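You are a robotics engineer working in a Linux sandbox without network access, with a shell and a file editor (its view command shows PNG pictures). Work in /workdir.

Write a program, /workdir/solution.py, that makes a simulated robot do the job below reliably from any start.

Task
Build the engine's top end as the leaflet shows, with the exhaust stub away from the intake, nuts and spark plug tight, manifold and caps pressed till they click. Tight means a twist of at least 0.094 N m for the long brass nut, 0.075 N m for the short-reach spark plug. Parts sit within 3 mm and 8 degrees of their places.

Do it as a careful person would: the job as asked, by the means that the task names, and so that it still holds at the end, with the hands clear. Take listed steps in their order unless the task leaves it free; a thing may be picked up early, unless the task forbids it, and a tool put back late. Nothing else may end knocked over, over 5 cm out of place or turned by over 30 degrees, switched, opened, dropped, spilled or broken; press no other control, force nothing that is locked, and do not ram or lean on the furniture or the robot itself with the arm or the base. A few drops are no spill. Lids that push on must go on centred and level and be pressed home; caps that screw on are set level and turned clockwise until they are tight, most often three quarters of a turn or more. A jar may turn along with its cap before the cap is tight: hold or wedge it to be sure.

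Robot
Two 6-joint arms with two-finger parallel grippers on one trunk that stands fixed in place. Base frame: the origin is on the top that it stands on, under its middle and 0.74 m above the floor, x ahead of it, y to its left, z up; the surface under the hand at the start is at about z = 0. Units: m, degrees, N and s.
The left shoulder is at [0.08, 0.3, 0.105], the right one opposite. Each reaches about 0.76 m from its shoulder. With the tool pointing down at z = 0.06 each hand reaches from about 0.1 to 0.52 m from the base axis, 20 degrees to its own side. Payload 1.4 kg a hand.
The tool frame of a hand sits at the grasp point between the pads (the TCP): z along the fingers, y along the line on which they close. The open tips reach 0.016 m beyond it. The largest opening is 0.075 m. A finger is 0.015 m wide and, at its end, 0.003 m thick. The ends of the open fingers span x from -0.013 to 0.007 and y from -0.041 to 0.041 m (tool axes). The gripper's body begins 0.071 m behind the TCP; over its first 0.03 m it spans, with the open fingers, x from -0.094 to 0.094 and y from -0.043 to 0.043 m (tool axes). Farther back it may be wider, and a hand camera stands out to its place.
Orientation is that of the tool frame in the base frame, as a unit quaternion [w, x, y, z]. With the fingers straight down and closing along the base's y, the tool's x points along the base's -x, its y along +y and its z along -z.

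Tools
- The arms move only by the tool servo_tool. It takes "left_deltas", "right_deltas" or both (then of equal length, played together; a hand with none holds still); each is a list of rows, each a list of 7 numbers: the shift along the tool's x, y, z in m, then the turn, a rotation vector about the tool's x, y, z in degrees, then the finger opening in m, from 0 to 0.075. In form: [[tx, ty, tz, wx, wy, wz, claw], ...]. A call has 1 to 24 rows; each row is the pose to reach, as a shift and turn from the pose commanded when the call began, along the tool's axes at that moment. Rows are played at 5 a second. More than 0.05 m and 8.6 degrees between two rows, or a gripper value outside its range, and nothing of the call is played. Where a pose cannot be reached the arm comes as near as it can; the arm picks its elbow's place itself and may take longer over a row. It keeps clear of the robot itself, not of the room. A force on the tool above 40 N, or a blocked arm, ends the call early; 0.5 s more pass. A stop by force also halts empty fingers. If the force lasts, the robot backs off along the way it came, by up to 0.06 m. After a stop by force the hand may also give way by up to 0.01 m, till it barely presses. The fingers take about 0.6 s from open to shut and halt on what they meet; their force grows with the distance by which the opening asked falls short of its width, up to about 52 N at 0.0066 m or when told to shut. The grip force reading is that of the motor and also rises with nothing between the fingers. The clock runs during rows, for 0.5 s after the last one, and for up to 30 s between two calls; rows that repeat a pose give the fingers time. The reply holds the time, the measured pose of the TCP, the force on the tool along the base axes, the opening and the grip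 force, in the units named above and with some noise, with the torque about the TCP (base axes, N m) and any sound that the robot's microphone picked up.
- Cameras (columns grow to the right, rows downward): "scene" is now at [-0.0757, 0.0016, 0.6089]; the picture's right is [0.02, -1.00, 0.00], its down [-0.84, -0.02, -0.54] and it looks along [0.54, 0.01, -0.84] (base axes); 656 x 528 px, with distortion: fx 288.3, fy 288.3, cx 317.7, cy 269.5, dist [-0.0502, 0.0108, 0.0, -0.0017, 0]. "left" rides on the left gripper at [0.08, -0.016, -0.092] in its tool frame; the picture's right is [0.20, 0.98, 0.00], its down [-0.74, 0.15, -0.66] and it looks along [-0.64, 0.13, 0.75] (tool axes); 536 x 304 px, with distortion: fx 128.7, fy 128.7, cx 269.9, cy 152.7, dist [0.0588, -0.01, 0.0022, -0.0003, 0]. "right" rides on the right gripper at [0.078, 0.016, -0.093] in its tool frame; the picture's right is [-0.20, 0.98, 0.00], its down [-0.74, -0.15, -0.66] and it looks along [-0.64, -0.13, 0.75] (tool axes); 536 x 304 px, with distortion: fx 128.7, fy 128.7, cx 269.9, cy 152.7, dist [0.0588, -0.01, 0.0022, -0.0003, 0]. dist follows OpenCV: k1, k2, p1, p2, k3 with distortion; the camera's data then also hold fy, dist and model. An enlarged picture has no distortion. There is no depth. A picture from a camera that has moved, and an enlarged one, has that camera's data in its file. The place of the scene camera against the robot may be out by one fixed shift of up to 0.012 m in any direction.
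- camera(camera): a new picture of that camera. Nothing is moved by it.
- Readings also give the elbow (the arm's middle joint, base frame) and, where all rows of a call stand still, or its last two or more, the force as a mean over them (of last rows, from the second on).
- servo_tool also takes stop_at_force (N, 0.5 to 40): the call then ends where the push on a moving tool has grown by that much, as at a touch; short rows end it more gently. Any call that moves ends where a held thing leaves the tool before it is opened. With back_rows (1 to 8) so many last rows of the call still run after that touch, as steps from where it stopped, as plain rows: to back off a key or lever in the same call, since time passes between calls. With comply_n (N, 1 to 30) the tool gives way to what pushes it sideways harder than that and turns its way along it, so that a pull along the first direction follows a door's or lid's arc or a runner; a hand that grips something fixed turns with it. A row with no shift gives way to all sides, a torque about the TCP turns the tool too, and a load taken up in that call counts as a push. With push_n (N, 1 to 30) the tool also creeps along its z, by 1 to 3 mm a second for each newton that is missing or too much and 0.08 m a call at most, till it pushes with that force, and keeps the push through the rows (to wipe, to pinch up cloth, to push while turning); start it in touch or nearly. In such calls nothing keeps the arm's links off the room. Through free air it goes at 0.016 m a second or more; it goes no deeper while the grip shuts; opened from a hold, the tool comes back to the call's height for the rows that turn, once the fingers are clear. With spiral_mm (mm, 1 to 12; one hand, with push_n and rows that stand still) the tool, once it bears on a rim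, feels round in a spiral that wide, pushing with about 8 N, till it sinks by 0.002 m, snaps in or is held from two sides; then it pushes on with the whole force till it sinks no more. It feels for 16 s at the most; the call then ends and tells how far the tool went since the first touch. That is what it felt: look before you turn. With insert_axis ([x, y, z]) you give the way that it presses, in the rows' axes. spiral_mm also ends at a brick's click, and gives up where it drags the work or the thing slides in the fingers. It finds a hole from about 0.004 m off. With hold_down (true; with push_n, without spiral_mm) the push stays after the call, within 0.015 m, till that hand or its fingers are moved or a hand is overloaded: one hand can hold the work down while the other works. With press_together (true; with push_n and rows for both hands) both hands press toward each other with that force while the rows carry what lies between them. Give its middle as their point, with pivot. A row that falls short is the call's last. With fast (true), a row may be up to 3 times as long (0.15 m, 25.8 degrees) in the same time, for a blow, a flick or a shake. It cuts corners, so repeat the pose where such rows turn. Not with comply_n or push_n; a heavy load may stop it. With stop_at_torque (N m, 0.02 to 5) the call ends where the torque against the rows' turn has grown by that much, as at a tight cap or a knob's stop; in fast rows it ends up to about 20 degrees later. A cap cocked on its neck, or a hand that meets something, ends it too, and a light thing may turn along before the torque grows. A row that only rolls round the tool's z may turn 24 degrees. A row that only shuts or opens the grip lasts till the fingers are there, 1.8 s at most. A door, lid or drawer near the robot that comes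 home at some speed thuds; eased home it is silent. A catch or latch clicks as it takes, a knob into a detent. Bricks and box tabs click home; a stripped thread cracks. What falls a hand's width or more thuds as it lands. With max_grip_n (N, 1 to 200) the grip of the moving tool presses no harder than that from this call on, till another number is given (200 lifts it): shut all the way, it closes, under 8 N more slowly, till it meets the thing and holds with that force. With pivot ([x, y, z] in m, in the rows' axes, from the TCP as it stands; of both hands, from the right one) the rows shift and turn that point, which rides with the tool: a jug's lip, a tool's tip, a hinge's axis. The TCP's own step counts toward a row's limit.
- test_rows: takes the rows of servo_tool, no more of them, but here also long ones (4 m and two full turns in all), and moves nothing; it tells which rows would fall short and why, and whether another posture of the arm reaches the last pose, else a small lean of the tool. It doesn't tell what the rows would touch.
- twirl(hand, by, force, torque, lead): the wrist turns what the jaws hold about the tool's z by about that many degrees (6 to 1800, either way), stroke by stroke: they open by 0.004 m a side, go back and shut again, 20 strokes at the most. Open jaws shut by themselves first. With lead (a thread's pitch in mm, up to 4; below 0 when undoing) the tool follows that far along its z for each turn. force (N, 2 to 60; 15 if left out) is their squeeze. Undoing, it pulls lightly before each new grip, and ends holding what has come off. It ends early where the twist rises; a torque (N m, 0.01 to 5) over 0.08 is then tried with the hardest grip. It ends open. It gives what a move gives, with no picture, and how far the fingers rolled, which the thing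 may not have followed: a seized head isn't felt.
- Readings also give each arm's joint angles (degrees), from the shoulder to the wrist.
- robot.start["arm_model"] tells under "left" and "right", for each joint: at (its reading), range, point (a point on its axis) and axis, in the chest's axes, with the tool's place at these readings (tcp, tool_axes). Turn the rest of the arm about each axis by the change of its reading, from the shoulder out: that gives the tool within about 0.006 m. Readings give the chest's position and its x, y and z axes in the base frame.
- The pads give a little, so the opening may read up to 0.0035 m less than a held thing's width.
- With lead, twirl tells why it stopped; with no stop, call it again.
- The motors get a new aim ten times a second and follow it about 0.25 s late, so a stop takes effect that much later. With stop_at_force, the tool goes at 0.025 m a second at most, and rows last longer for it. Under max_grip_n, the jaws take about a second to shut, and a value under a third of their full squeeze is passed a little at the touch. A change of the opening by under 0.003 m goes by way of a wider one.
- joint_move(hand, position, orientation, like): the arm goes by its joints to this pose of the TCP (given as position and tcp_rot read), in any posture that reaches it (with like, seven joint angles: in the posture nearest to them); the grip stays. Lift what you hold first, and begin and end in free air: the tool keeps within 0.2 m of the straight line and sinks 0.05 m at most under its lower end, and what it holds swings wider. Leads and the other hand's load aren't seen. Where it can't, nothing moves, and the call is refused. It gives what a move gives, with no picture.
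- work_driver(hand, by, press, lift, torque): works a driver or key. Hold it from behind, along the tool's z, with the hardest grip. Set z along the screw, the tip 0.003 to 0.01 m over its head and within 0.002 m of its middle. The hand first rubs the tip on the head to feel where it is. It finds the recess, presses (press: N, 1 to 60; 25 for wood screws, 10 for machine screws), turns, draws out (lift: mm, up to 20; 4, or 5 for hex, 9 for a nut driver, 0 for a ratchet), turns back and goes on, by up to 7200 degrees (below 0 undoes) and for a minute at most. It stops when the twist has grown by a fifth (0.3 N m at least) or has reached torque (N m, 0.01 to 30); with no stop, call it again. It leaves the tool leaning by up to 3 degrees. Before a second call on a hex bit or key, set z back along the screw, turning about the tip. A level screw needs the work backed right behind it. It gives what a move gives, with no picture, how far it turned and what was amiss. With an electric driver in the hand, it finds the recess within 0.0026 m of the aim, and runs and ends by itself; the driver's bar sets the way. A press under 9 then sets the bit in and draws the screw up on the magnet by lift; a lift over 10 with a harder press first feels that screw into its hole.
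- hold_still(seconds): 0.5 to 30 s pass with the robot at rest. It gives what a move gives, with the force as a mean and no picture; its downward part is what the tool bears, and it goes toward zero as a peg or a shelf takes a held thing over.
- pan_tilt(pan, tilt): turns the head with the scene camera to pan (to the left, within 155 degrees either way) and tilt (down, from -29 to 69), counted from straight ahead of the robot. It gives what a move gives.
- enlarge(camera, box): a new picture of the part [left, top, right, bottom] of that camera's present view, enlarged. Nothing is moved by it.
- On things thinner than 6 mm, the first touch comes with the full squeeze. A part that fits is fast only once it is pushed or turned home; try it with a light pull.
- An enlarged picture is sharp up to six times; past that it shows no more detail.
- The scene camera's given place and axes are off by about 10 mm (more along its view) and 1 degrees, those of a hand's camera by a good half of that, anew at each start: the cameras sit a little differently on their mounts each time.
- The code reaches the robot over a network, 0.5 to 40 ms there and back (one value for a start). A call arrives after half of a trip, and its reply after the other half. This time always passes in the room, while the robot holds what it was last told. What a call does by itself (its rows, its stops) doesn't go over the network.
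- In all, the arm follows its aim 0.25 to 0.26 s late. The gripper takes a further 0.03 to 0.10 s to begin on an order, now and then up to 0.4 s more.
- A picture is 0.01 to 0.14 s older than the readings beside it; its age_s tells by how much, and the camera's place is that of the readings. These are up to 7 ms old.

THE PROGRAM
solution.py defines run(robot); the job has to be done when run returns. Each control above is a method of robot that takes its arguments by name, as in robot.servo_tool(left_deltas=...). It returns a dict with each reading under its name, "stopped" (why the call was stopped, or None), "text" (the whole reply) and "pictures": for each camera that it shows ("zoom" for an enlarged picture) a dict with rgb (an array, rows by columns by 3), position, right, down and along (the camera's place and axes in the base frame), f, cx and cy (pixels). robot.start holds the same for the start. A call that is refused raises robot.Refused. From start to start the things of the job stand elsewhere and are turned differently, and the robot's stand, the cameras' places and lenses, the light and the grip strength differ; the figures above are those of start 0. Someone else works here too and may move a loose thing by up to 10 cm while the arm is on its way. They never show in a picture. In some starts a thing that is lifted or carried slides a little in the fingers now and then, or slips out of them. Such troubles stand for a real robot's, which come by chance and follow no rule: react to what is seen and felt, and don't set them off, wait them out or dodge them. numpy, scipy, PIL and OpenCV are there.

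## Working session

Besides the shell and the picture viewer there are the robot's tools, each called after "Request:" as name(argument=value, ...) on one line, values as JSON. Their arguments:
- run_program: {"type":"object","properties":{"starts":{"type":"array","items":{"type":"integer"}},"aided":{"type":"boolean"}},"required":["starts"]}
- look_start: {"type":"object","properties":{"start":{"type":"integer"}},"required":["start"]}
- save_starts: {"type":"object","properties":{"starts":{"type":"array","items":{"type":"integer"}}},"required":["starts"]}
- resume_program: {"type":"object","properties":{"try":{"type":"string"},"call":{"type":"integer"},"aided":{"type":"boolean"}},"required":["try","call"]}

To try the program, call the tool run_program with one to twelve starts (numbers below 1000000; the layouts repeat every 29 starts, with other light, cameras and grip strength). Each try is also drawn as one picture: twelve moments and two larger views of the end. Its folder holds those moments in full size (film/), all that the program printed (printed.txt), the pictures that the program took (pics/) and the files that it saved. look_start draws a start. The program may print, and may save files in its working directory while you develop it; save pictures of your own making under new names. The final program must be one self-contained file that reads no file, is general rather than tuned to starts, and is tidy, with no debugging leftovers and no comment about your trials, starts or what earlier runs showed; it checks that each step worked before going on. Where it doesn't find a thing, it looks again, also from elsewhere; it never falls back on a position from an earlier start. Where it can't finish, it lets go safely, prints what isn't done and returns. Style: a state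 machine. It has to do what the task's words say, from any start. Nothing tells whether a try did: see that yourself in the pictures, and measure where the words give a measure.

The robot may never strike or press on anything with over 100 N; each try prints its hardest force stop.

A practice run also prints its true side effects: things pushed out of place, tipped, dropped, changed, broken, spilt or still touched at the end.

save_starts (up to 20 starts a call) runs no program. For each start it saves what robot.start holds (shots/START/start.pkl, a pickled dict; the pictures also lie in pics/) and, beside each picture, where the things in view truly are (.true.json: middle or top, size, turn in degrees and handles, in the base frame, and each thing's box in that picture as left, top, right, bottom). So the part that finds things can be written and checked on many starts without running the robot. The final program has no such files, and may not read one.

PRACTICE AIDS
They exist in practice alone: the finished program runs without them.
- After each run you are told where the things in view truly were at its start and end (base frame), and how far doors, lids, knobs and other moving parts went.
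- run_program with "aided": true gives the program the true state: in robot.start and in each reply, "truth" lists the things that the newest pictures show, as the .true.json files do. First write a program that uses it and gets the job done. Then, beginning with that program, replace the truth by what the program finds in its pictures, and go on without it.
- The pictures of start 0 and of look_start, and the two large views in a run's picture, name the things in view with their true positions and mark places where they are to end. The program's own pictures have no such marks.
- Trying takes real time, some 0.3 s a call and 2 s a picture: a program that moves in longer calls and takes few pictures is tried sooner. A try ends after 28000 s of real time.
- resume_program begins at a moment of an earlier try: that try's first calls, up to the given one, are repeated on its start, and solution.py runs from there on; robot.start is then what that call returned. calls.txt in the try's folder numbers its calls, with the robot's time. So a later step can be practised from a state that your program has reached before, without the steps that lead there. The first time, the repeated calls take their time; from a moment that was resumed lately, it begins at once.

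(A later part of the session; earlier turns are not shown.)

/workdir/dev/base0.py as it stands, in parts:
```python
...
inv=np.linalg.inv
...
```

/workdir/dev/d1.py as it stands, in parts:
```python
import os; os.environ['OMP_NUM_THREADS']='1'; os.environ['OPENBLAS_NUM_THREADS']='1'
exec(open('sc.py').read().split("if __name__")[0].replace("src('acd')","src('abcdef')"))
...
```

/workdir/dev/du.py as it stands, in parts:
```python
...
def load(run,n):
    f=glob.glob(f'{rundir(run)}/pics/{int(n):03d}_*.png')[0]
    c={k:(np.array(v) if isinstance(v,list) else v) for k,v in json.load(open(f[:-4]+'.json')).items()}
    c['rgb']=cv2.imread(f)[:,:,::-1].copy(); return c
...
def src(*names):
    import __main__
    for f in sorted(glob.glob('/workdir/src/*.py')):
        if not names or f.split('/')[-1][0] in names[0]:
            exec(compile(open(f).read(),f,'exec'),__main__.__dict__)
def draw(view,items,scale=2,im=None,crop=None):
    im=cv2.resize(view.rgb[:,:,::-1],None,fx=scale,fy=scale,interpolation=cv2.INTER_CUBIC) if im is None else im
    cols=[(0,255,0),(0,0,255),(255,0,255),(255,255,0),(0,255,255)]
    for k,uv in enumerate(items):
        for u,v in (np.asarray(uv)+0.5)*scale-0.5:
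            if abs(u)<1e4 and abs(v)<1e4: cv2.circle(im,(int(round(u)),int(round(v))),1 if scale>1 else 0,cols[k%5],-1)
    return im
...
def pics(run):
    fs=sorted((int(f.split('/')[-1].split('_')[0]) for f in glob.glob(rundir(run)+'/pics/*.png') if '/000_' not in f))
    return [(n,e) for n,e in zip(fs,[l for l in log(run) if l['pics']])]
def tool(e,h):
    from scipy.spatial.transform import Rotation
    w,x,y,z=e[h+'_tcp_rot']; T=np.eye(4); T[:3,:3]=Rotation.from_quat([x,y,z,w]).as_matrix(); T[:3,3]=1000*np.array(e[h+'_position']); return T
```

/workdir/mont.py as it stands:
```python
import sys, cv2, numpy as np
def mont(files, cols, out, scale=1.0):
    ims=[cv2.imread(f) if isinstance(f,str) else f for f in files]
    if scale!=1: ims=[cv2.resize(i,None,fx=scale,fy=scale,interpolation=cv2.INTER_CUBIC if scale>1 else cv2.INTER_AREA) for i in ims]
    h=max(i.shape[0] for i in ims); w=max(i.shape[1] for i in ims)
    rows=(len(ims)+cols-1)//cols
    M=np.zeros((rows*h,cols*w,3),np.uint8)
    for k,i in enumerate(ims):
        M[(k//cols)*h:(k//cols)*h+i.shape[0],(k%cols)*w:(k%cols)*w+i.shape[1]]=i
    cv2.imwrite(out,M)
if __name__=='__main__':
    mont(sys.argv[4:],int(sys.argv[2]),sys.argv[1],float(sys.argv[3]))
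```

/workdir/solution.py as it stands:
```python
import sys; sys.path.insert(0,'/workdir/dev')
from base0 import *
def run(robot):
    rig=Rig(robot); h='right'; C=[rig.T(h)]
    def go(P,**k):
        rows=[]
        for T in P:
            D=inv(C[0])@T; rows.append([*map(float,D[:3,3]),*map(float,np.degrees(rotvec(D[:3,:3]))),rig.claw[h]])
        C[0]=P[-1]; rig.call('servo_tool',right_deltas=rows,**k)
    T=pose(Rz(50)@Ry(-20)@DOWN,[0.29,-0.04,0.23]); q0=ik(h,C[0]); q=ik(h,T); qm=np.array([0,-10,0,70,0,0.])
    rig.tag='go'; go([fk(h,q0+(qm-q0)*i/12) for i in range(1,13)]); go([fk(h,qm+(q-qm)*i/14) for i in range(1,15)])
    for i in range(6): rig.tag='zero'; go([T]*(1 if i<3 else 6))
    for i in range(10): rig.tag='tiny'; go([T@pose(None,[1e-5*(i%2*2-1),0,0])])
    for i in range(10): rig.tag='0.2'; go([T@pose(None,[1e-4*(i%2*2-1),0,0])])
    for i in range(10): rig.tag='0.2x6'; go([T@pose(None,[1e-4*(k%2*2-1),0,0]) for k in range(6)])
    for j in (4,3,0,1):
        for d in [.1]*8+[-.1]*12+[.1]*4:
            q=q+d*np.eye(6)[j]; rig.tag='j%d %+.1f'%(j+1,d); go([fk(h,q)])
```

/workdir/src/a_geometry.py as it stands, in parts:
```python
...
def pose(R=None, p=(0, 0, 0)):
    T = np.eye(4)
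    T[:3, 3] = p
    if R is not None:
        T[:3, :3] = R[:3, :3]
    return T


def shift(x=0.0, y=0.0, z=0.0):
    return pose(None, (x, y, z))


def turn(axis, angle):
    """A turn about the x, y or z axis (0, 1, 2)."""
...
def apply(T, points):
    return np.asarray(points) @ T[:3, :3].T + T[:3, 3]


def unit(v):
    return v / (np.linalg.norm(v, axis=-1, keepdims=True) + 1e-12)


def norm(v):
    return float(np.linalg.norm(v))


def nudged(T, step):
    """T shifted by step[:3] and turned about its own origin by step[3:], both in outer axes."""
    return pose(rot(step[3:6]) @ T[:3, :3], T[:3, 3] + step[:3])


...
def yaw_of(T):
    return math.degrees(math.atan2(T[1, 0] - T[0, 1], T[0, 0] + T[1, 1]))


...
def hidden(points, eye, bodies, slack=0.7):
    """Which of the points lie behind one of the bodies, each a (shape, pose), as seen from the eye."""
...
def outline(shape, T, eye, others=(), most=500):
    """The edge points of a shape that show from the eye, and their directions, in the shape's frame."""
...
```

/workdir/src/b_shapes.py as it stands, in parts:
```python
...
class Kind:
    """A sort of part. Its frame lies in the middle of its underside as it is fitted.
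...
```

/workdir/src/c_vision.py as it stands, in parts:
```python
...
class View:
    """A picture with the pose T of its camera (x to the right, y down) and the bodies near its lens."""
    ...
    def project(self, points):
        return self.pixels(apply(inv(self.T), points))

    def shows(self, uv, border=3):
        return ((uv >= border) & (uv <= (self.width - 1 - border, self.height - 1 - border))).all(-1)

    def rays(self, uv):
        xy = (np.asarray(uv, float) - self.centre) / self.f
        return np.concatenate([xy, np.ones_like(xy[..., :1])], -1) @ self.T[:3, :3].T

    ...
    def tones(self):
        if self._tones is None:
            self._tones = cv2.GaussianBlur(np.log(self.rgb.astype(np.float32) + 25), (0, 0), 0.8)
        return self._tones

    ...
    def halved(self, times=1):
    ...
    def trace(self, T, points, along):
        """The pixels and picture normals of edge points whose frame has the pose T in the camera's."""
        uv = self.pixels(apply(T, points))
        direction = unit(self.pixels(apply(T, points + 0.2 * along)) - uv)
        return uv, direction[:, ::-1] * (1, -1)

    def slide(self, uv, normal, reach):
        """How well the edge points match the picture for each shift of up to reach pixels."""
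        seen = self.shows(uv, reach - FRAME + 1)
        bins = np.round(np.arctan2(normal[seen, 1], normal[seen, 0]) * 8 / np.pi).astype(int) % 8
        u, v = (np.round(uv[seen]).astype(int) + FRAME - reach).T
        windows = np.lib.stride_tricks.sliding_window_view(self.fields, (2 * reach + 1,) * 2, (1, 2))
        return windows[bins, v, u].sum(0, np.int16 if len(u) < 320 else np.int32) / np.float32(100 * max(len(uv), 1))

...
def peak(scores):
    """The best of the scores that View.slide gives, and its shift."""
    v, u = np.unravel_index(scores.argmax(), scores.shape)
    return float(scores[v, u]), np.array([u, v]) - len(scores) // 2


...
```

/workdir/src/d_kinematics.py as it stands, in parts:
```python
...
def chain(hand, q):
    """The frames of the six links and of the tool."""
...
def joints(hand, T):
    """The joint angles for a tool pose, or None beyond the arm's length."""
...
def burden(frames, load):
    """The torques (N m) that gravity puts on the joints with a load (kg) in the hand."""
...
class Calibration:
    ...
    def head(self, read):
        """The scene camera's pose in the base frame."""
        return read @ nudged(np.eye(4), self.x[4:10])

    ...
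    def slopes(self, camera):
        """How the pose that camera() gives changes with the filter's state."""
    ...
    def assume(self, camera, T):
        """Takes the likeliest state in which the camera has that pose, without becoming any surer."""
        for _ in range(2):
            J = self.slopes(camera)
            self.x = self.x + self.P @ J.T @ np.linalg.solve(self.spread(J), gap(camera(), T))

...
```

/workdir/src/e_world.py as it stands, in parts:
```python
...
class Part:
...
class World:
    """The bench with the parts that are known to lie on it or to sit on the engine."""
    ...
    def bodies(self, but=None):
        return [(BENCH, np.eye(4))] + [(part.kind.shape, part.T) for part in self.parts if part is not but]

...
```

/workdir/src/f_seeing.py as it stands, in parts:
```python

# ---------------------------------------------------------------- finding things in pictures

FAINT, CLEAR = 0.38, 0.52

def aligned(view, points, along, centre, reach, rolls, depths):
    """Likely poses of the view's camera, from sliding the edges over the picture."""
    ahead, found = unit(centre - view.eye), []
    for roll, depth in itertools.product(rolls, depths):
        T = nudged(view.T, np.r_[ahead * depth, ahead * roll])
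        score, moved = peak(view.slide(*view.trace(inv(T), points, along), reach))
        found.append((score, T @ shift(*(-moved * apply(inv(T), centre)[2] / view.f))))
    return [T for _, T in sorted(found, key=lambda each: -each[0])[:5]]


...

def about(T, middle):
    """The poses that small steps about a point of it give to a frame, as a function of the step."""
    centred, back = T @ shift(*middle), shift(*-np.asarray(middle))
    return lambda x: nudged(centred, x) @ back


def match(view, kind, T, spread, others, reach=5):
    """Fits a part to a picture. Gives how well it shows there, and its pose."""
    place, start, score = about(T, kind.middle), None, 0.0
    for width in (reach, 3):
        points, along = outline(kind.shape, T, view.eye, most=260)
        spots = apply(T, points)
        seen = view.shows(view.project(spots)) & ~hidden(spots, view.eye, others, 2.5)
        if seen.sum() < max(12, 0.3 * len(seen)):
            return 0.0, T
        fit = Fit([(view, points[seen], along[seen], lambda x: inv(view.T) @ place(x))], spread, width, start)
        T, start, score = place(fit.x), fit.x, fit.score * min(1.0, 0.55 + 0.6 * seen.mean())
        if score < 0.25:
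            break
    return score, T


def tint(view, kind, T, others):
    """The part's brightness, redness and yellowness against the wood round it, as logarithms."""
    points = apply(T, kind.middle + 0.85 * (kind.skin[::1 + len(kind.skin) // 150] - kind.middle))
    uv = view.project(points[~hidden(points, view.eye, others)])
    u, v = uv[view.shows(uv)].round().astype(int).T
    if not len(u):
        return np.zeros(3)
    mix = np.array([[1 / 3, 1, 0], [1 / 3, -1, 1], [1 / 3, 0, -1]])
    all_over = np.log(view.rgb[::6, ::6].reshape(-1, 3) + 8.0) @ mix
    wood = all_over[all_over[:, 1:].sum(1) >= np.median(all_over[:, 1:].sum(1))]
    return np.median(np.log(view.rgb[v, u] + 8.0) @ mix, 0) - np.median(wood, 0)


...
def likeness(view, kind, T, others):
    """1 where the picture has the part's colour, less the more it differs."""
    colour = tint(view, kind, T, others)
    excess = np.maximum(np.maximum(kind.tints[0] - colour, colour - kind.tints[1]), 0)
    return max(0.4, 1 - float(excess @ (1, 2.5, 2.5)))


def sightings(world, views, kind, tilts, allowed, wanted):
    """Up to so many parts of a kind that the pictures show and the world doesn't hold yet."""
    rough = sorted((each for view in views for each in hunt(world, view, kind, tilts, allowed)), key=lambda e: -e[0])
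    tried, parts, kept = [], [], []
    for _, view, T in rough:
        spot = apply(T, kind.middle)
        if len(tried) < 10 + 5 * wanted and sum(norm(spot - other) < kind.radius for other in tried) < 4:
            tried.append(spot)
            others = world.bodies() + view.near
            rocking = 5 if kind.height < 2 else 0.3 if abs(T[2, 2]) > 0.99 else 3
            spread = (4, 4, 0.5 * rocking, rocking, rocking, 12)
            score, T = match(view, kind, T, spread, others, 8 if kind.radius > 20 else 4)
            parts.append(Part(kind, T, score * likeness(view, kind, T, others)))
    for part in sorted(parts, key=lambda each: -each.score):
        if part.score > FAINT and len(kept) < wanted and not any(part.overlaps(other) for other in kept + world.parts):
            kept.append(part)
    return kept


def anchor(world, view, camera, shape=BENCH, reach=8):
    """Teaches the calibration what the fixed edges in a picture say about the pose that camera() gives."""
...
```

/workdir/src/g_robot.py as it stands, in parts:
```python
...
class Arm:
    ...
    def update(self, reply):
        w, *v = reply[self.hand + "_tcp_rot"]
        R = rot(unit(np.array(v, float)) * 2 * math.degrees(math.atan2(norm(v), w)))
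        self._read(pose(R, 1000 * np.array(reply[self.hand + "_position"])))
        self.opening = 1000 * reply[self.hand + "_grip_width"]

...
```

View /workdir/tmp/a.png

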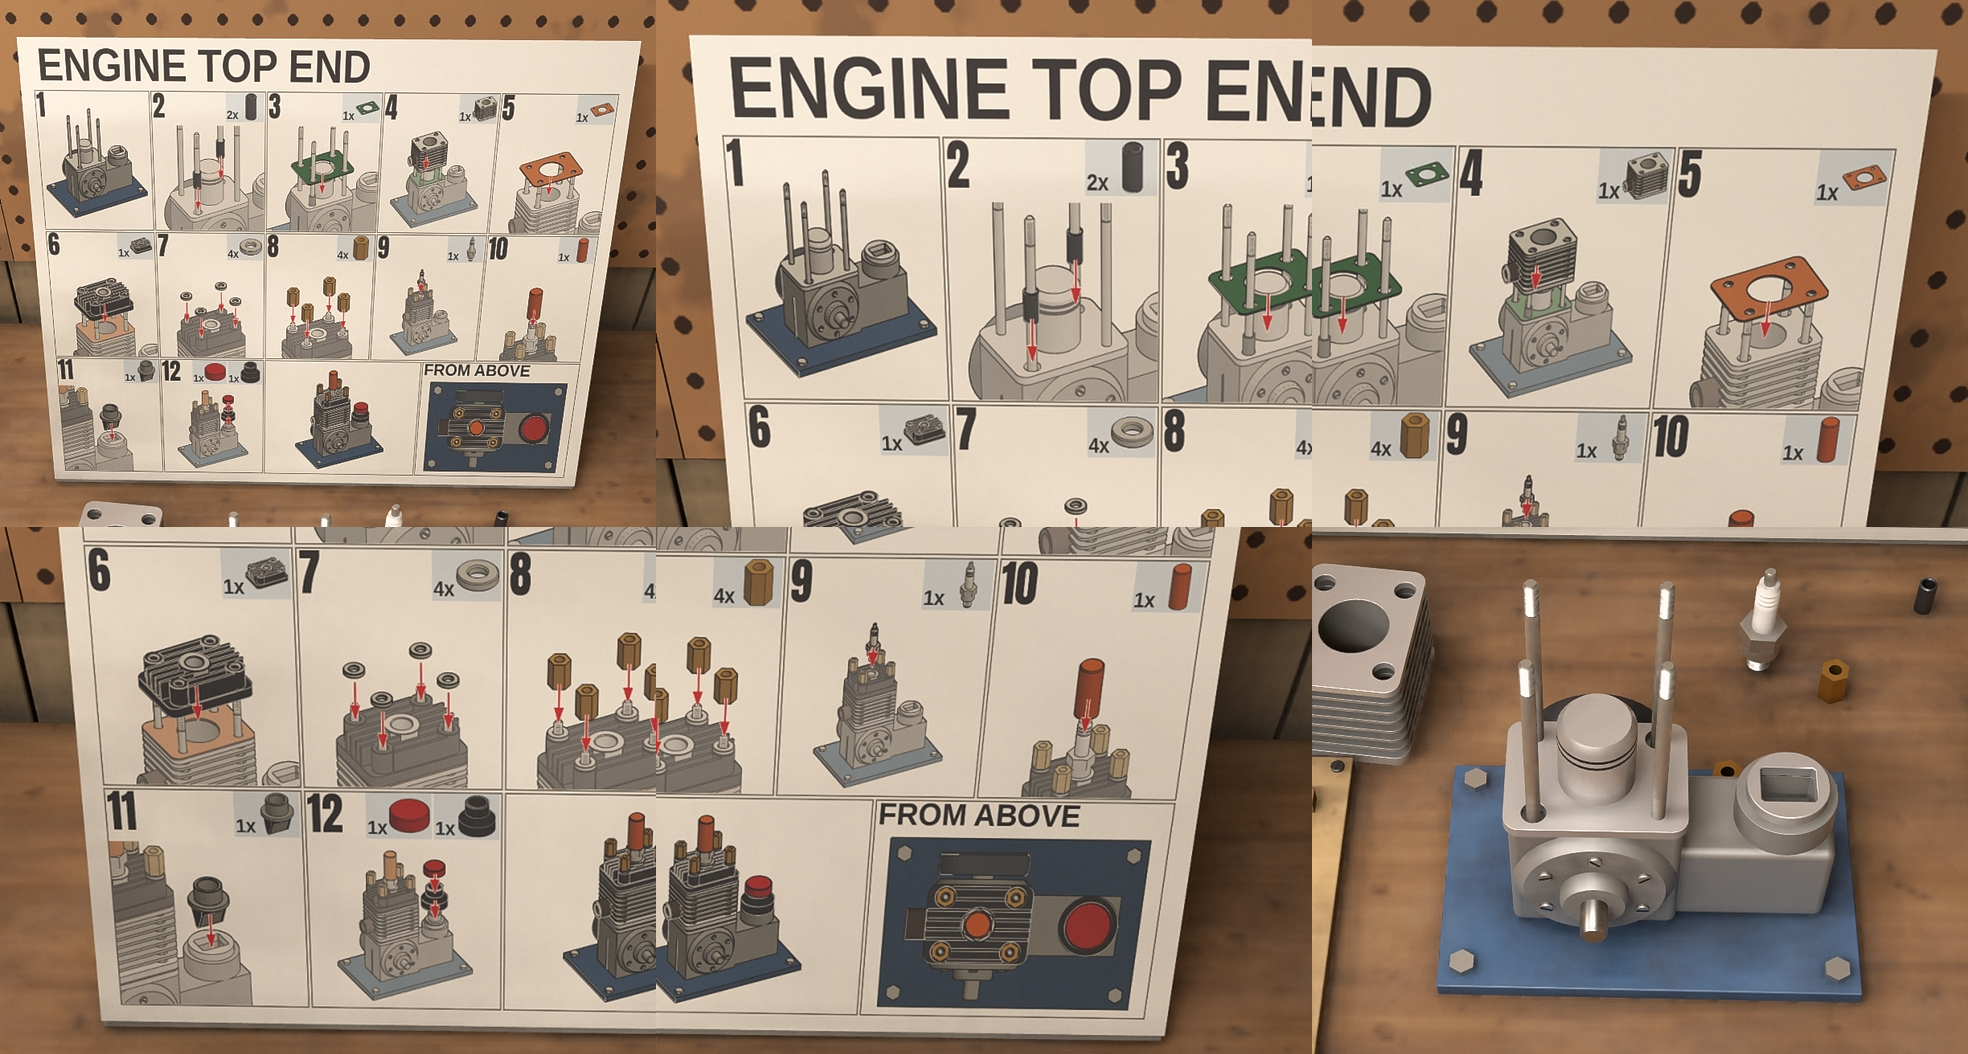

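```bash
cd /workdir && cat > dev/header.py <<'E'
import os
os.environ['OMP_NUM_THREADS'] = '1'; os.environ['OPENBLAS_NUM_THREADS'] = '1'
import pickle, time, re, traceback, io
import numpy as np, cv2
class DEV:
    n = 0; t = 0.0; marks = 0; cpu = time.process_time(); wall = time.time(); truth = None
    m = re.search(r'start(\d+)', os.getcwd()); start = int(m.group(1)) if m else -1
    out = None
def _fmt(a):
    if isinstance(a, np.ndarray) or isinstance(a, (list, tuple)) and len(a) and isinstance(a[0], (float, np.floating)):
        return '[' + ' '.join('%.1f' % x if abs(x) >= 10 else '%.2f' % x for x in np.ravel(a)) + ']'
    return '%.2f' % a if isinstance(a, (float, np.floating)) else str(a)
def note(*a, file='notes.txt'):
    line = '%d %.0fs ' % (DEV.n, DEV.t) + ' '.join(map(_fmt, a))
    if DEV.out: return DEV.out(line)
    with open(file, 'a') as f: f.write(line + '\n')
KNOWN = ('time', 'left_', 'right_', 'chest', 'head')
def called(name, args, r):
    DEV.n += 1; DEV.marks = 0; DEV.t = r.get('time', DEV.t)
    if r.get('truth'): DEV.truth = r['truth']
    h = 'left' if 'left_deltas' in args else 'right'
    if 'time' in r:
        extra = [l for l in r['text'].split('\n') if not l.startswith(KNOWN)]
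        keys = {k: v for k, v in r.items() if not k.startswith(KNOWN + ('text', 'pictures', 'truth')) and v}
        note(name, h, len(args.get(h + '_deltas', [])), {k: v for k, v in args.items() if 'deltas' not in k}, 1000 * np.array(r[h + '_position']), 'F', np.array(r[h + '_contact_force']),
             'M', np.array(r[h + '_ft_torque']), 'w', 1000 * r[h + '_grip_width'], r[h + '_grasp_force'], 'wall %d cpu %d' % (time.time() - DEV.wall, time.process_time() - DEV.cpu), file='log.txt')
        if extra or keys: note('!!', extra, keys)
def mark(view, points, tag=''):
    if DEV.out: return
    k = 2
    if getattr(view, '_im', None) is None:
        view._im = cv2.resize(view.rgb[:, :, ::-1], None, fx=k, fy=k, interpolation=cv2.INTER_CUBIC); view._k = 0
    col = [(0, 255, 0), (0, 0, 255), (255, 0, 255), (255, 255, 0)][view._k % 4]; view._k += 1
    for u, v in (view.project(points) + 0.5) * k - 0.5:
        if 0 <= u < k * view.width - 1 and 0 <= v < k * view.height - 1: view._im[int(v):int(v) + 2, int(u):int(u) + 2] = col
    cv2.putText(view._im, str(view.number), (4, 22), 0, 0.8, (255, 255, 255), 2)
    os.makedirs('/workdir/marks/' + os.path.basename(os.getcwd()), exist_ok=True)
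    cv2.imwrite('/workdir/marks/%s/%04d.jpg' % (os.path.basename(os.getcwd()), view.number), view._im, [1, 90])
def mark_part(view, kind, T):
    mark(view, apply(T, outline(kind.shape, T, view.eye, [b for b in view.near if b[0] is not kind.shape], most=260)[0]))
def _names():
    g = globals(); d = {k: v for k, v in g.items() if isinstance(v, (Kind, Shape)) or isinstance(v, type) and v.__module__ == Kind.__module__}
    d.update({'step%d' % i: s for i, s in enumerate(STEPS)}); return d
def snapshot(builder, state):
    note('==', state.name, builder.todo[0].kind.name if builder.todo else '')
    ids = {id(v): k for k, v in _names().items()}; ids[id(builder.rig.robot)] = 'robot'
    class P(pickle.Pickler):
        def persistent_id(self, o): return 'none' if isinstance(o, np.ndarray) and o.nbytes > 400000 else ids.get(id(o))
    d = '/workdir/marks/' + os.path.basename(os.getcwd()); os.makedirs(d, exist_ok=True)
    with open('%s/%04d_%s.pkl' % (d, DEV.n, state.name), 'wb') as f: P(f).dump((builder, state.name, DEV.n))
def restore(robot, run, n, state=''):
    import glob
    names = _names(); names['robot'] = robot; names['none'] = None
    class U(pickle.Unpickler):
        def persistent_load(self, k): return names[k]
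    builder, state, DEV.n = U(open(sorted(glob.glob('/workdir/marks/%s/%04d_%s*.pkl' % (run, n, state)), key=os.path.getmtime)[0], 'rb')).load()
    return builder, State[state]
E
cat > build.py <<'E'
"""python3 build.py [cfg.py]  -> dev solution.py ;  python3 build.py final -> clean solution.py"""
import glob, sys
body = ''.join(open(f).read() for f in sorted(glob.glob('/workdir/src/*.py')))
if sys.argv[1:2] == ['final']:
    text = ''.join(l for l in body.splitlines(True) if not l.rstrip().endswith('#D'))
else:
    text = open('/workdir/dev/header.py').read() + body + ''.join('\n' + open(f).read() for f in sys.argv[1:])
compile(text, 'solution.py', 'exec')
open('/workdir/solution.py', 'w').write(text)
print(len(text.splitlines()), 'lines')
E
python3 - <<'E'
import re
p='/workdir/src/f_seeing.py'; s=open(p).read()
a=s.index('def aligned'); b=s.index('def about')
s=s[:a]+s[b:]
a=s.index('def match'); b=s.index('def tint')
s=s[:a]+'''def match(views, kind, T, spread, others, reach=5):
    """Fits a part to pictures. Gives how well it shows there, and its pose."""
    place, start, score = about(T, kind.middle), None, 0.0
    for width in (reach, 3):
        edges, share = [], 0.0
        for view in views:
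            points, along = outline(kind.shape, T, view.eye, most=260)
            spots, screens = apply(T, points), others + [body for body in view.near if body[0] is not kind.shape]
            seen = view.shows(view.project(spots)) & ~hidden(spots, view.eye, screens, 2.5)
            if seen.sum() >= max(12, 0.3 * len(seen)):
                edges.append((view, points[seen], along[seen], lambda x, back=inv(view.T): back @ place(x)))
                share = max(share, seen.mean())
        if not edges:
            return 0.0, T
        fit = Fit(edges, spread, width, start)
        T, start, score = place(fit.x), fit.x, fit.score * min(1.0, 0.55 + 0.6 * share)
        if score < 0.25:
            break
    return score, T


def follow(view, kind, guesses, spread, others, stray, normal):
    """Finds a part that is near one of the guessed poses, up to stray away in the plane with that normal."""
    middle = apply(guesses[0], kind.middle)
    scale = view.f / apply(inv(view.T), middle)[2]
    small = view.halved(round(math.log2(kind.radius * scale / 32)))
    reach, found = min(int(stray * scale * small.f / view.f) + 2, 70), []
    for T in guesses:
        points, along = outline(kind.shape, T, view.eye, most=200)
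        score, moved = peak(small.slide(*small.trace(inv(view.T) @ T, points, along), reach))
        middle = apply(T, kind.middle)
        ray = small.rays(small.project(middle) + moved)
        found.append((score, shift(*view.eye - middle + ray * ((middle - view.eye) @ normal) / (ray @ normal)) @ T))
    starts = guesses[:1] + [T for _, T in sorted(found, key=lambda each: -each[0])[:3]]
    return max((match([view], kind, T, spread, others, 7) for T in starts), key=lambda each: each[0])


'''+s[b:]
s=s.replace('''            others = world.bodies() + view.near
            rocking''','''            rocking''').replace('''            spread = (4, 4, 0.5 * rocking, rocking, rocking, 12)
            score, T = match(view, kind, T, spread, others, 8 if kind.radius > 20 else 4)
            parts.append(Part(kind, T, score * likeness(view, kind, T, others)))''','''            spread = (4, 4, 0.5 * rocking, rocking, rocking, 12)
            score, T = match([view], kind, T, spread, world.bodies(), 8 if kind.radius > 20 else 4)
            parts.append(Part(kind, T, score * likeness(view, kind, T, world.bodies() + view.near)))''')
s+='''

def locate(world, view, camera, shape=BENCH):
    """As anchor, for a picture in which the shape may be far from where it is expected."""
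    T = view.T = camera()
    points, along = outline(shape, np.eye(4), view.eye, view.near, 1200)
    inside = view.shows(view.project(points))
    if inside.sum() < 70:
        return 0.0
    points, along, small, guesses = points[inside], along[inside], view.halved(), []
    ahead = unit(points.mean(0) - view.eye)
    for roll, depth in itertools.product((-6, -3, 0, 3, 6), (-20, 0, 20)):
        guess = nudged(T, np.r_[ahead * depth, ahead * roll])
        score, moved = peak(small.slide(*small.trace(inv(guess), points, along), 40))
        guesses.append((score, guess @ shift(*(-moved * apply(inv(guess), points.mean(0))[2] / small.f))))
    spread = world.calibration.spread(world.calibration.slopes(camera))
    fits = [Fit([(view, points, along, lambda x: inv(nudged(T, x)))], spread, 12, gap(T, guess))
            for _, guess in sorted(guesses, key=lambda each: -each[0])[:5]]
    best = max(fits, key=lambda fit: fit.score)
    note("locate", [fit.score for fit in fits], best.x)  #D
    if best.score < FAINT:
        return 0.0
    world.calibration.assume(camera, nudged(T, best.x))
    return anchor(world, view, camera, shape)
'''
open(p,'w').write(s)
E
cat > dev/d2.py <<'E'
# startup vision on the old full pictures
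exec(open('/workdir/dev/header.py').read())
from du import *
src('abcdef'); DEV.out=print
CAL=pickle.load(open('sc.pkl','rb'))
ims=[]
for s in (0,1,2,3,4,6,8,9,10,12,16,17):
    n=[n for n,e in pics((6,s)) if e['tag']==('full',)][0]
    v=View(load((6,s),n)); W=World(); C=W.calibration
    cam=lambda: W.base@C.head(v.read)
    spots=np.array([(x,y,8) for x in range(100,560,4) for y in range(-320,320,4)],float)
    uv=v.project(spots); ok=v.shows(uv); spots,uv=spots[ok],uv[ok].round().astype(int)
    t=v.tones[uv[:,1],uv[:,0]]; b=t[:,2]-t[:,0]; 
    thr=np.median(b)+0.72*(np.percentile(b,99.5)-np.median(b))
    blue=spots[b>thr]; blue=blue[np.linalg.norm(blue-np.median(blue,0),axis=1)<150]
    C.x[:2]=np.percentile(blue[:,0],2)+60,np.percentile(blue[:,1],98)-68
    print(s,len(blue),C.x[:2],CAL[s][0][:2,3],yaw_of(CAL[s][0]))
    locate(W,v,cam)
    base=W.base; F=sum(FOOTING).moved(base)
    locate(W,v,lambda: base@C.head(v.read),F)
    print(C.x[:10],np.sqrt(np.diag(C.P))[:4])
    v.T=cam()
    K=Kind('leaflet',LEAFLET,METAL,[])
    best=[]
    for yaw in range(-12,13,3):
      for y in (-60,0,60):
        T=shift(215,y)@turn(2,yaw); p,a=outline(LEAFLET,T,v.eye)
        sc,m=peak(v.slide(*v.trace(inv(v.T)@T,p,a),25)); best.append((sc,yaw,y,m))
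    print(sorted(best,key=lambda e:-e[0])[:3])
    ims.append(draw(v,[v.project(outline(BENCH+sum(FOOTING).moved(W.base),np.eye(4),v.eye,most=2000)[0])],1))
mont(ims[:6],3,'../tmp/a.png')
E
cd dev && python3 d2.py
```

```text
0 599 [320.   0.] [308.1421   3.8689] -0.7204730924142583
0 0s locate [0.58 0.58 0.58 0.58 0.58] [10.2 -6.99 -5.24 0.42 0.65 0.38]
0 0s anchor 0.58 857 [0.81 0.34 0.67 -0.01 0.09 -0.03] surprise 0.10
0 0s locate [0.65 0.65 0.65 0.65 0.65] [-2.70 -1.08 -3.36 0.00 -0.34 0.44]
0 0s anchor 0.66 278 [-0.52 -0.08 -0.87 0.01 -0.07 0.00] surprise 0.39
[311.0162   5.8131  -0.0893   0.1059   1.57     4.7789   7.4521  -0.3399  -0.5721  -0.2287] [0.9206 1.0134 0.2985 0.2125]
[(0.5330137014389038, 0, 0, array([10, -5])), (0.5195890665054321, 0, -60, array([-14,  -5])), (0.4946575462818146, 3, -60, array([-11,  -4]))]
1 604 [276. 104.] [271.1212 103.4108] -1.62073810904261
0 0s locate [0.64 0.64 0.64 0.64 0.64] [17.7 -3.51 -20.2 0.52 0.74 0.26]
0 0s anchor 0.64 862 [-0.07 -0.02 -0.03 -0.00 -0.01 -0.00] surprise 0.01
0 0s locate [0.63 0.63 0.63 0.50 0.52] [-4.98 -2.14 -1.93 0.06 -0.16 0.27]
0 0s anchor 0.63 278 [-0.06 -0.30 -0.59 0.03 -0.02 0.01] surprise 0.50
[260.6849 105.6143  -0.1299  -0.0203   2.6098   8.8567  20.9666  -0.5575  -0.6621   0.0162] [0.6913 0.7638 0.2973 0.164 ]
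[(0.3331506848335266, -3, 0, array([ 9, -2])), (0.2958219051361084, 0, 0, array([11, -1])), (0.283904105424881, 0, -60, array([-18,  -1]))]
2 611 [276. 116.] [275.0206 101.7832] -1.1026075723941355
0 0s locate [0.62 0.63 0.63 0.62 0.61] [19.0 10.6 -12.9 -0.42 1.16 -0.15]
0 0s anchor 0.62 863 [0.32 -0.09 0.06 0.00 0.03 0.01] surprise 0.03
0 0s locate [0.63 0.63 0.63 0.52 0.63] [-1.72 -1.93 -1.75 0.07 -0.14 -0.09]
0 0s anchor 0.63 278 [0.18 -0.55 -0.43 0.04 0.01 0.01] surprise 0.50
[260.5571 105.3691  -0.098    0.0212   1.523    3.4688  14.9776  -1.06     0.2947  -0.0727] [0.7622 0.8334 0.2978 0.1805]
[(0.3054794669151306, 0, 0, array([ 5, -4])), (0.2945205569267273, -3, 0, array([ 3, -3])), (0.2784246504306793, 0, -60, array([-22,  -3]))]
3 600 [332. 112.] [315.7316 106.8779] -0.08958275518739378
0 0s locate [0.61 0.61 0.60 0.61 0.61] [14.6 6.02 -11.2 -0.15 0.71 -0.44]
0 0s anchor 0.61 859 [-0.11 0.21 -0.03 -0.02 -0.01 -0.01] surprise 0.02
0 0s locate [0.61 0.61 0.51 0.61 0.50] [-11.6 -0.77 -1.70 0.06 -0.12 -0.38]
0 0s anchor 0.62 278 [0.02 -0.29 -0.47 0.03 -0.01 0.00] surprise 0.42
[310.5459 105.7493  -0.1091  -0.0321   0.8043  12.6054   8.7227  -0.5831   0.2616   0.3547] [0.7579 0.8295 0.2977 0.1686]
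[(0.34445205330848694, 3, 0, array([-11,   6])), (0.31945204734802246, 3, 60, array([19,  5])), (0.2846575379371643, 6, 0, array([-8,  7]))]
4 618 [240.  -4.] [272.2384   4.8293] -0.6710598979506481
0 0s locate [0.62 0.62 0.62 0.62 0.62] [-2.93 -3.45 -13.9 -0.10 -0.41 0.45]
0 0s anchor 0.62 862 [-0.18 0.03 -0.16 -0.01 -0.02 0.00] surprise 0.02
0 0s locate [0.61 0.61 0.61 0.53 0.53] [12.5 5.76 -2.32 0.03 -0.29 0.36]
0 0s anchor 0.61 278 [0.21 -0.12 -0.34 0.01 0.01 0.00] surprise 0.45
[260.7285   5.0197  -0.1163  -0.0415  -5.4367  -6.594   21.8397   0.7097  -0.1251  -0.4088] [0.6445 0.7363 0.2972 0.1596]
[(0.36657533049583435, 0, 60, array([3, 0])), (0.33431506156921387, -3, 60, array([0, 1])), (0.33198630809783936, 3, 0, array([-24,  -2]))]
6 617 [312. -48.] [302.8315 -47.1704] -0.2674559901030053
0 0s locate [0.62 0.62 0.62 0.61 0.61] [5.89 -5.57 0.18 0.47 0.59 -0.17]
0 0s anchor 0.62 854 [0.36 0.03 0.12 -0.00 0.04 -0.00] surprise 0.03
0 0s locate [0.63 0.63 0.63 0.63 0.63] [3.56 -1.01 -1.96 -0.04 -0.17 -0.16]
0 0s anchor 0.63 278 [0.42 0.21 -0.23 -0.02 0.04 -0.00] surprise 0.41
[310.8446 -44.8172  -0.085   -0.0181   1.4006  -3.3071   3.7086  -0.4932  -0.2682   0.3894] [0.8196 0.9248 0.2982 0.1893]
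[(0.3295205533504486, 3, -60, array([-12,  -5])), (0.29041096568107605, 0, -60, array([-15,  -4])), (0.2885616421699524, 0, 0, array([11, -4]))]
8 595 [312. -44.] [313.2278 -55.5609] -2.647289510200666
0 0s locate [0.59 0.59 0.59 0.59 0.59] [-6.96 -5.55 -1.18 0.45 -0.47 0.03]
0 0s anchor 0.60 855 [-0.71 0.19 -0.50 -0.00 -0.08 -0.02] surprise 0.08
0 0s locate [0.61 0.61 0.61 0.61 0.61] [-9.16 -5.56 -2.04 -0.02 -0.13 0.04]
0 0s anchor 0.62 278 [-0.10 -0.33 -0.63 0.03 -0.02 0.01] surprise 0.47
[310.351  -44.979   -0.0961  -0.0125   6.3643  10.6745  -0.3663   0.6958  -0.4045   0.2026] [0.9308 1.0208 0.2985 0.2123]
[(0.49726027250289917, 3, -60, array([-11,  -4])), (0.49527397751808167, 0, 0, array([10, -4])), (0.48856163024902344, 0, -60, array([-13,  -4]))]
9 577 [304.  72.] [304.6285  54.6734] -0.1338466076556672
0 0s locate [0.60 0.60 0.60 0.60 0.60] [2.13 15.2 6.85 -1.12 0.58 -0.75]
0 0s anchor 0.60 857 [0.44 0.00 0.35 -0.00 0.05 -0.00] surprise 0.05
0 0s locate [0.62 0.62 0.62 0.62 0.62] [7.77 -2.45 -3.17 0.04 -0.34 -0.72]
0 0s anchor 0.62 278 [0.09 -0.07 -0.47 0.01 -0.00 -0.00] surprise 0.41
[310.8187  55.8042  -0.097   -0.0138   1.3949  -7.5632  -0.2495  -0.2787   1.2961   0.2039] [0.8528 0.9573 0.2983 0.1975]
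[(0.5045890212059021, 0, 0, array([12, -3])), (0.49849316477775574, 0, -60, array([-13,  -3])), (0.47410959005355835, 3, -60, array([-10,  -3]))]
10 568 [324.  64.] [310.9857  57.903 ] 0.29482702917141423
0 0s locate [0.60 0.60 0.60 0.60 0.60] [6.74 -1.63 6.68 0.01 0.89 -0.06]
0 0s anchor 0.59 854 [0.94 0.01 0.78 0.01 0.10 -0.01] surprise 0.11
0 0s locate [0.58 0.59 0.59 0.52 0.31] [-6.00 -10.3 -2.08 0.03 -0.18 0.03]
0 0s anchor 0.59 278 [-0.23 -0.55 -0.67 0.04 -0.03 0.01] surprise 0.46
[310.6262  55.6809  -0.0985   0.0195  11.0431   4.233   -7.31    -0.7827  -0.0892   0.0471] [0.8339 0.9353 0.2981 0.1933]
[(0.3422602713108063, 0, 0, array([11, -4])), (0.32472601532936096, 0, -60, array([-16,  -4])), (0.32404109835624695, -3, 0, array([ 8, -3]))]
12 626 [300.  52.] [310.8983  54.6777] -0.7445561904496748
0 0s locate [0.60 0.60 0.60 0.61 0.60] [2.76 -1.27 -14.2 0.19 -0.15 0.22]
0 0s anchor 0.61 856 [0.09 0.21 -0.16 -0.01 -0.00 -0.01] surprise 0.01
0 0s locate [0.61 0.61 0.61 0.52 0.51] [8.39 2.00 -2.49 0.03 -0.26 0.22]
0 0s anchor 0.61 278 [0.28 0.01 -0.28 0.00 0.02 -0.01] surprise 0.45
[310.834   55.5494  -0.1117   0.0215  -1.9857  -3.3911  20.6663   0.3856  -0.2977  -0.1257] [0.7327 0.8078 0.2976 0.1689]
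[(0.2657534182071686, 0, 0, array([12, -4])), (0.2645205557346344, 0, -60, array([-17,  -4])), (0.24780821800231934, -3, 0, array([10, -4]))]
16 621 [328. -48.] [303.607  -34.7083] 1.9765419078162578
0 0s locate [0.57 0.57 0.57 0.57 0.57] [17.1 0.40 -10.7 -0.18 0.80 -0.17]
0 0s anchor 0.57 854 [0.49 -0.17 0.42 0.00 0.06 0.02] surprise 0.06
0 0s locate [0.62 0.63 0.63 0.63 0.32] [-6.20 3.95 -3.69 -0.05 -0.32 -0.15]
0 0s anchor 0.64 278 [-0.32 0.32 -0.98 -0.03 -0.05 -0.01] surprise 0.50
[310.278  -44.7892  -0.1023   0.0425  -4.188    8.6772  12.3873  -0.4962   0.3004   0.0418] [0.9726 1.0678 0.2986 0.2244]
[(0.5339726209640503, 0, 0, array([ 3, -1])), (0.49856165051460266, -3, 60, array([23, -1])), (0.49328768253326416, 0, -60, array([-20,  -1]))]
17 593 [316.  44.] [315.5885  63.1969] 1.0588251006801388
0 0s locate [0.60 0.60 0.60 0.60 0.60] [6.27 -16.2 -10.1 1.01 0.18 0.92]
0 0s anchor 0.60 856 [0.82 -0.23 0.93 0.02 0.10 0.00] surprise 0.11
0 0s locate [0.65 0.65 0.65 0.65 0.65] [-2.27 -3.95 -2.61 0.03 -0.25 0.90]
0 0s anchor 0.65 278 [-0.15 -0.28 -0.61 0.02 -0.03 0.01] surprise 0.40
[311.0538  55.703   -0.0918  -0.0015   5.2172   5.2519  11.2828  -0.0088  -1.3811  -0.3837] [0.8606 0.9418 0.2982 0.1977]
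[(0.4531506896018982, -3, 60, array([-15,   8])), (0.4023972749710083, 0, 60, array([-12,   8])), (0.33815068006515503, -6, 60, array([-18,   8]))]
```

```bash
cd /workdir/dev && cat > cal3.py <<'E'
from du import *
src('acd')
from scipy.optimize import least_squares
PE,out=pickle.load(open('ba3.pkl','rb')); CAL=pickle.load(open('sc.pkl','rb'))
B={0:(310.7,5.5),1:(260.7,105.5),2:(260.7,105.5),3:(310.7,105.5),4:(260.7,5.5),6:(310.7,-44.5),8:(310.7,-44.5),9:(310.7,55.5),10:(310.7,55.5),12:(310.7,55.5),16:(310.7,-44.5),17:(310.7,55.5)}
X=[];RR=[]
for s in B:
  for h in SIDE:
    D=[o for o in out if o['s']==s and o['h']==h]
    for o in D: o['q']=joints(o['h'],o['tool']); o['tau']=burden(chain(o['h'],o['q']),0)
    m=np.r_[np.zeros(6),0,.02,.03,.39,.26,.14,np.zeros(6)]
    def res(p):
        r=[gap(chain(o['h'],o['q']+p[:6]+p[6:12]*o['tau'])[-1]@nudged(np.eye(4),p[12:18]),shift(*B[s])@o['T']@inv(o['M']))*[1,1,1,4,4,4]/0.4 for o in D]
        r.append((p-m)/np.r_[2,2,2,2,2,2,[.01,.1,.2,.6,.8,.8],[.7]*3,[.3]*3])
        return np.concatenate(r)
    x=least_squares(res,m,loss='soft_l1').x; X.append(x); r=res(x)[:-18].reshape(-1,6)*0.4/[1,1,1,4,4,4]; RR.append(r)
    print(s,h,len(D),x.round(2),np.abs(r[:,:3]).mean().round(2))
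X=np.array(X); print(X.mean(0),X.std(0),sep='\n'); print(np.concatenate(RR).std(0),np.median(np.abs(np.concatenate(RR)),0))
E
python3 cal3.py
```

```text
0 left 7 [-0.62  0.09 -0.09 -0.46  1.51 -0.45 -0.    0.01  0.04  0.49 -0.24  0.2   1.75 -0.72 -2.63  0.01 -0.14  0.06] 0.4
0 right 7 [-0.96  0.86 -0.07  1.17  0.16  0.91  0.   -0.01  0.01  0.4  -0.49  0.17  0.83  0.83 -1.76 -0.19 -0.16 -0.06] 0.74
1 left 6 [-3.07 -2.46  0.66 -3.29  2.69 -2.68 -0.    0.22  0.21 -0.09  0.3   0.18  1.1  -0.32 -5.7  -0.24 -0.02  0.01] 0.97
1 right 5 [-0.84 -0.42  1.34  0.54  1.85 -0.06  0.    0.06 -0.04  0.57  0.39  0.18 -0.45  0.57 -0.67  0.18 -0.11 -0.07] 0.69
2 left 7 [-2.4  -3.1   1.59 -3.54  1.15 -1.22  0.    0.28  0.12 -0.12 -0.35  0.14  0.5  -1.53 -7.91 -0.51 -0.01  0.07] 1.19
2 right 5 [ 1.01 -0.33  0.68 -1.63 -1.16 -4.61  0.    0.02 -0.02  0.42  0.64  0.09  0.15  1.69 -1.49  0.34  0.13 -0.15] 0.47
3 left 7 [-1.04 -0.84  0.62 -1.1   1.76 -2.4  -0.    0.05  0.03  0.51 -0.29  0.19  0.59 -0.08 -3.69  0.11 -0.28 -0.02] 0.35
3 right 4 [ 0.23 -0.89  1.83 -1.38  0.02 -0.69 -0.    0.13 -0.07  0.3   0.68  0.07 -0.65  0.21 -3.65  0.2   0.12 -0.04] 0.28
4 left 7 [-2.52 -1.7   0.94 -3.87  1.59 -2.14  0.    0.15  0.11  0.23 -0.42  0.2   1.83 -0.96 -5.53 -0.26 -0.32  0.05] 0.75
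4 right 7 [ 1.18 -1.78  2.38 -1.78 -0.91  3.85 -0.    0.15 -0.1   0.06  0.3   0.22 -0.32  1.42 -3.49  0.18  0.09 -0.05] 0.39
6 left 5 [ 1.28 -0.38  1.05  1.62 -1.55 -1.19  0.    0.05 -0.03  0.2   0.38  0.16 -0.1   0.2  -0.31 -0.19 -0.04 -0.05] 1.01
6 right 7 [-0.62  1.53 -1.05  1.3  -1.67  0.27  0.   -0.08  0.05  0.92 -1.16  0.21  1.81  0.3  -0.89 -0.02 -0.35 -0.03] 0.69
8 left 4 [-2.92 -2.76  0.84 -4.53  2.02  1.76  0.    0.17  0.07  0.54 -0.23  0.16  0.81 -2.1  -0.67 -1.23 -0.62  0.13] 0.74
8 right 7 [-0.2   2.48 -2.16  2.46 -1.58 -3.11  0.   -0.14  0.05  0.69 -0.5   0.22  1.41 -0.24  0.41 -0.21 -0.11 -0.01] 0.58
9 left 7 [ 0.62  0.76 -0.94  1.12 -0.02  2.26 -0.   -0.04  0.1   0.48 -0.    0.17  1.03 -0.96 -0.12  0.09 -0.25  0.12] 0.53
9 right 5 [-0.71  1.36 -0.76  1.29 -0.98 -2.27 -0.   -0.08  0.05  0.9   0.29  0.11 -0.09  0.87  0.19  0.13 -0.01 -0.12] 0.54
10 left 7 [-0.95  0.27 -0.73  0.2   2.88 -1.42  0.   -0.02  0.05  0.58  0.1   0.26  1.78  0.22 -0.81  0.09 -0.16 -0.06] 0.29
10 right 5 [ 0.08 -0.4   0.4  -0.29  0.12 -1.45 -0.    0.03  0.03  0.51  0.57  0.14 -1.2   1.06 -0.66  0.09  0.05 -0.12] 0.28
12 left 7 [-0.44 -0.52  0.6  -0.83  0.24  0.57  0.    0.02  0.03  0.34 -0.27  0.19  0.9  -1.15 -3.09  0.07 -0.3   0.1 ] 0.34
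12 right 5 [-0.93 -0.22  0.95  0.65  0.96  0.87 -0.    0.02 -0.06  0.84  0.    0.14 -0.29  0.45 -1.36  0.04  0.04 -0.04] 0.56
16 left 4 [ 1.5   3.76 -2.23  4.53  1.93  1.53 -0.   -0.19  0.03  1.5  -0.33  0.08 -2.9   0.36  1.23  0.93  0.4  -0.02] 1.1
16 right 7 [-0.17 -0.54  2.14 -0.63  0.11  3.41 -0.    0.02 -0.19  0.15 -0.29  0.22  1.61  0.95 -4.29 -0.07  0.08 -0.04] 0.52
17 left 7 [-1.11  0.65 -1.18 -0.23  3.2  -0.04 -0.   -0.04  0.14  0.41 -0.19  0.15  2.03 -0.06 -1.75 -0.09 -0.12  0.01] 0.31
17 right 5 [ 1.77 -2.52  2.09 -2.73 -1.74  2.27  0.    0.17 -0.03  0.13  1.34  0.13 -0.13  0.52 -3.17  0.7  -0.04 -0.02] 0.65
[-0.4918 -0.2969  0.3708 -0.4756  0.5249 -0.2512 -0.      0.0393  0.0246  0.4571  0.0094  0.1659  0.5005  0.0628 -2.1592  0.0062 -0.0888 -0.0142]
[1.3137 1.6146 1.2671 2.1127 1.5073 2.0803 0.     0.1103 0.0825 0.3474 0.5064 0.0466 1.1421 0.9126 2.1666 0.3909 0.2012 0.0712]
[1.06   0.892  0.7019 0.3388 0.3036 0.1953] [0.4091 0.3274 0.3347 0.0876 0.083  0.1087]
```

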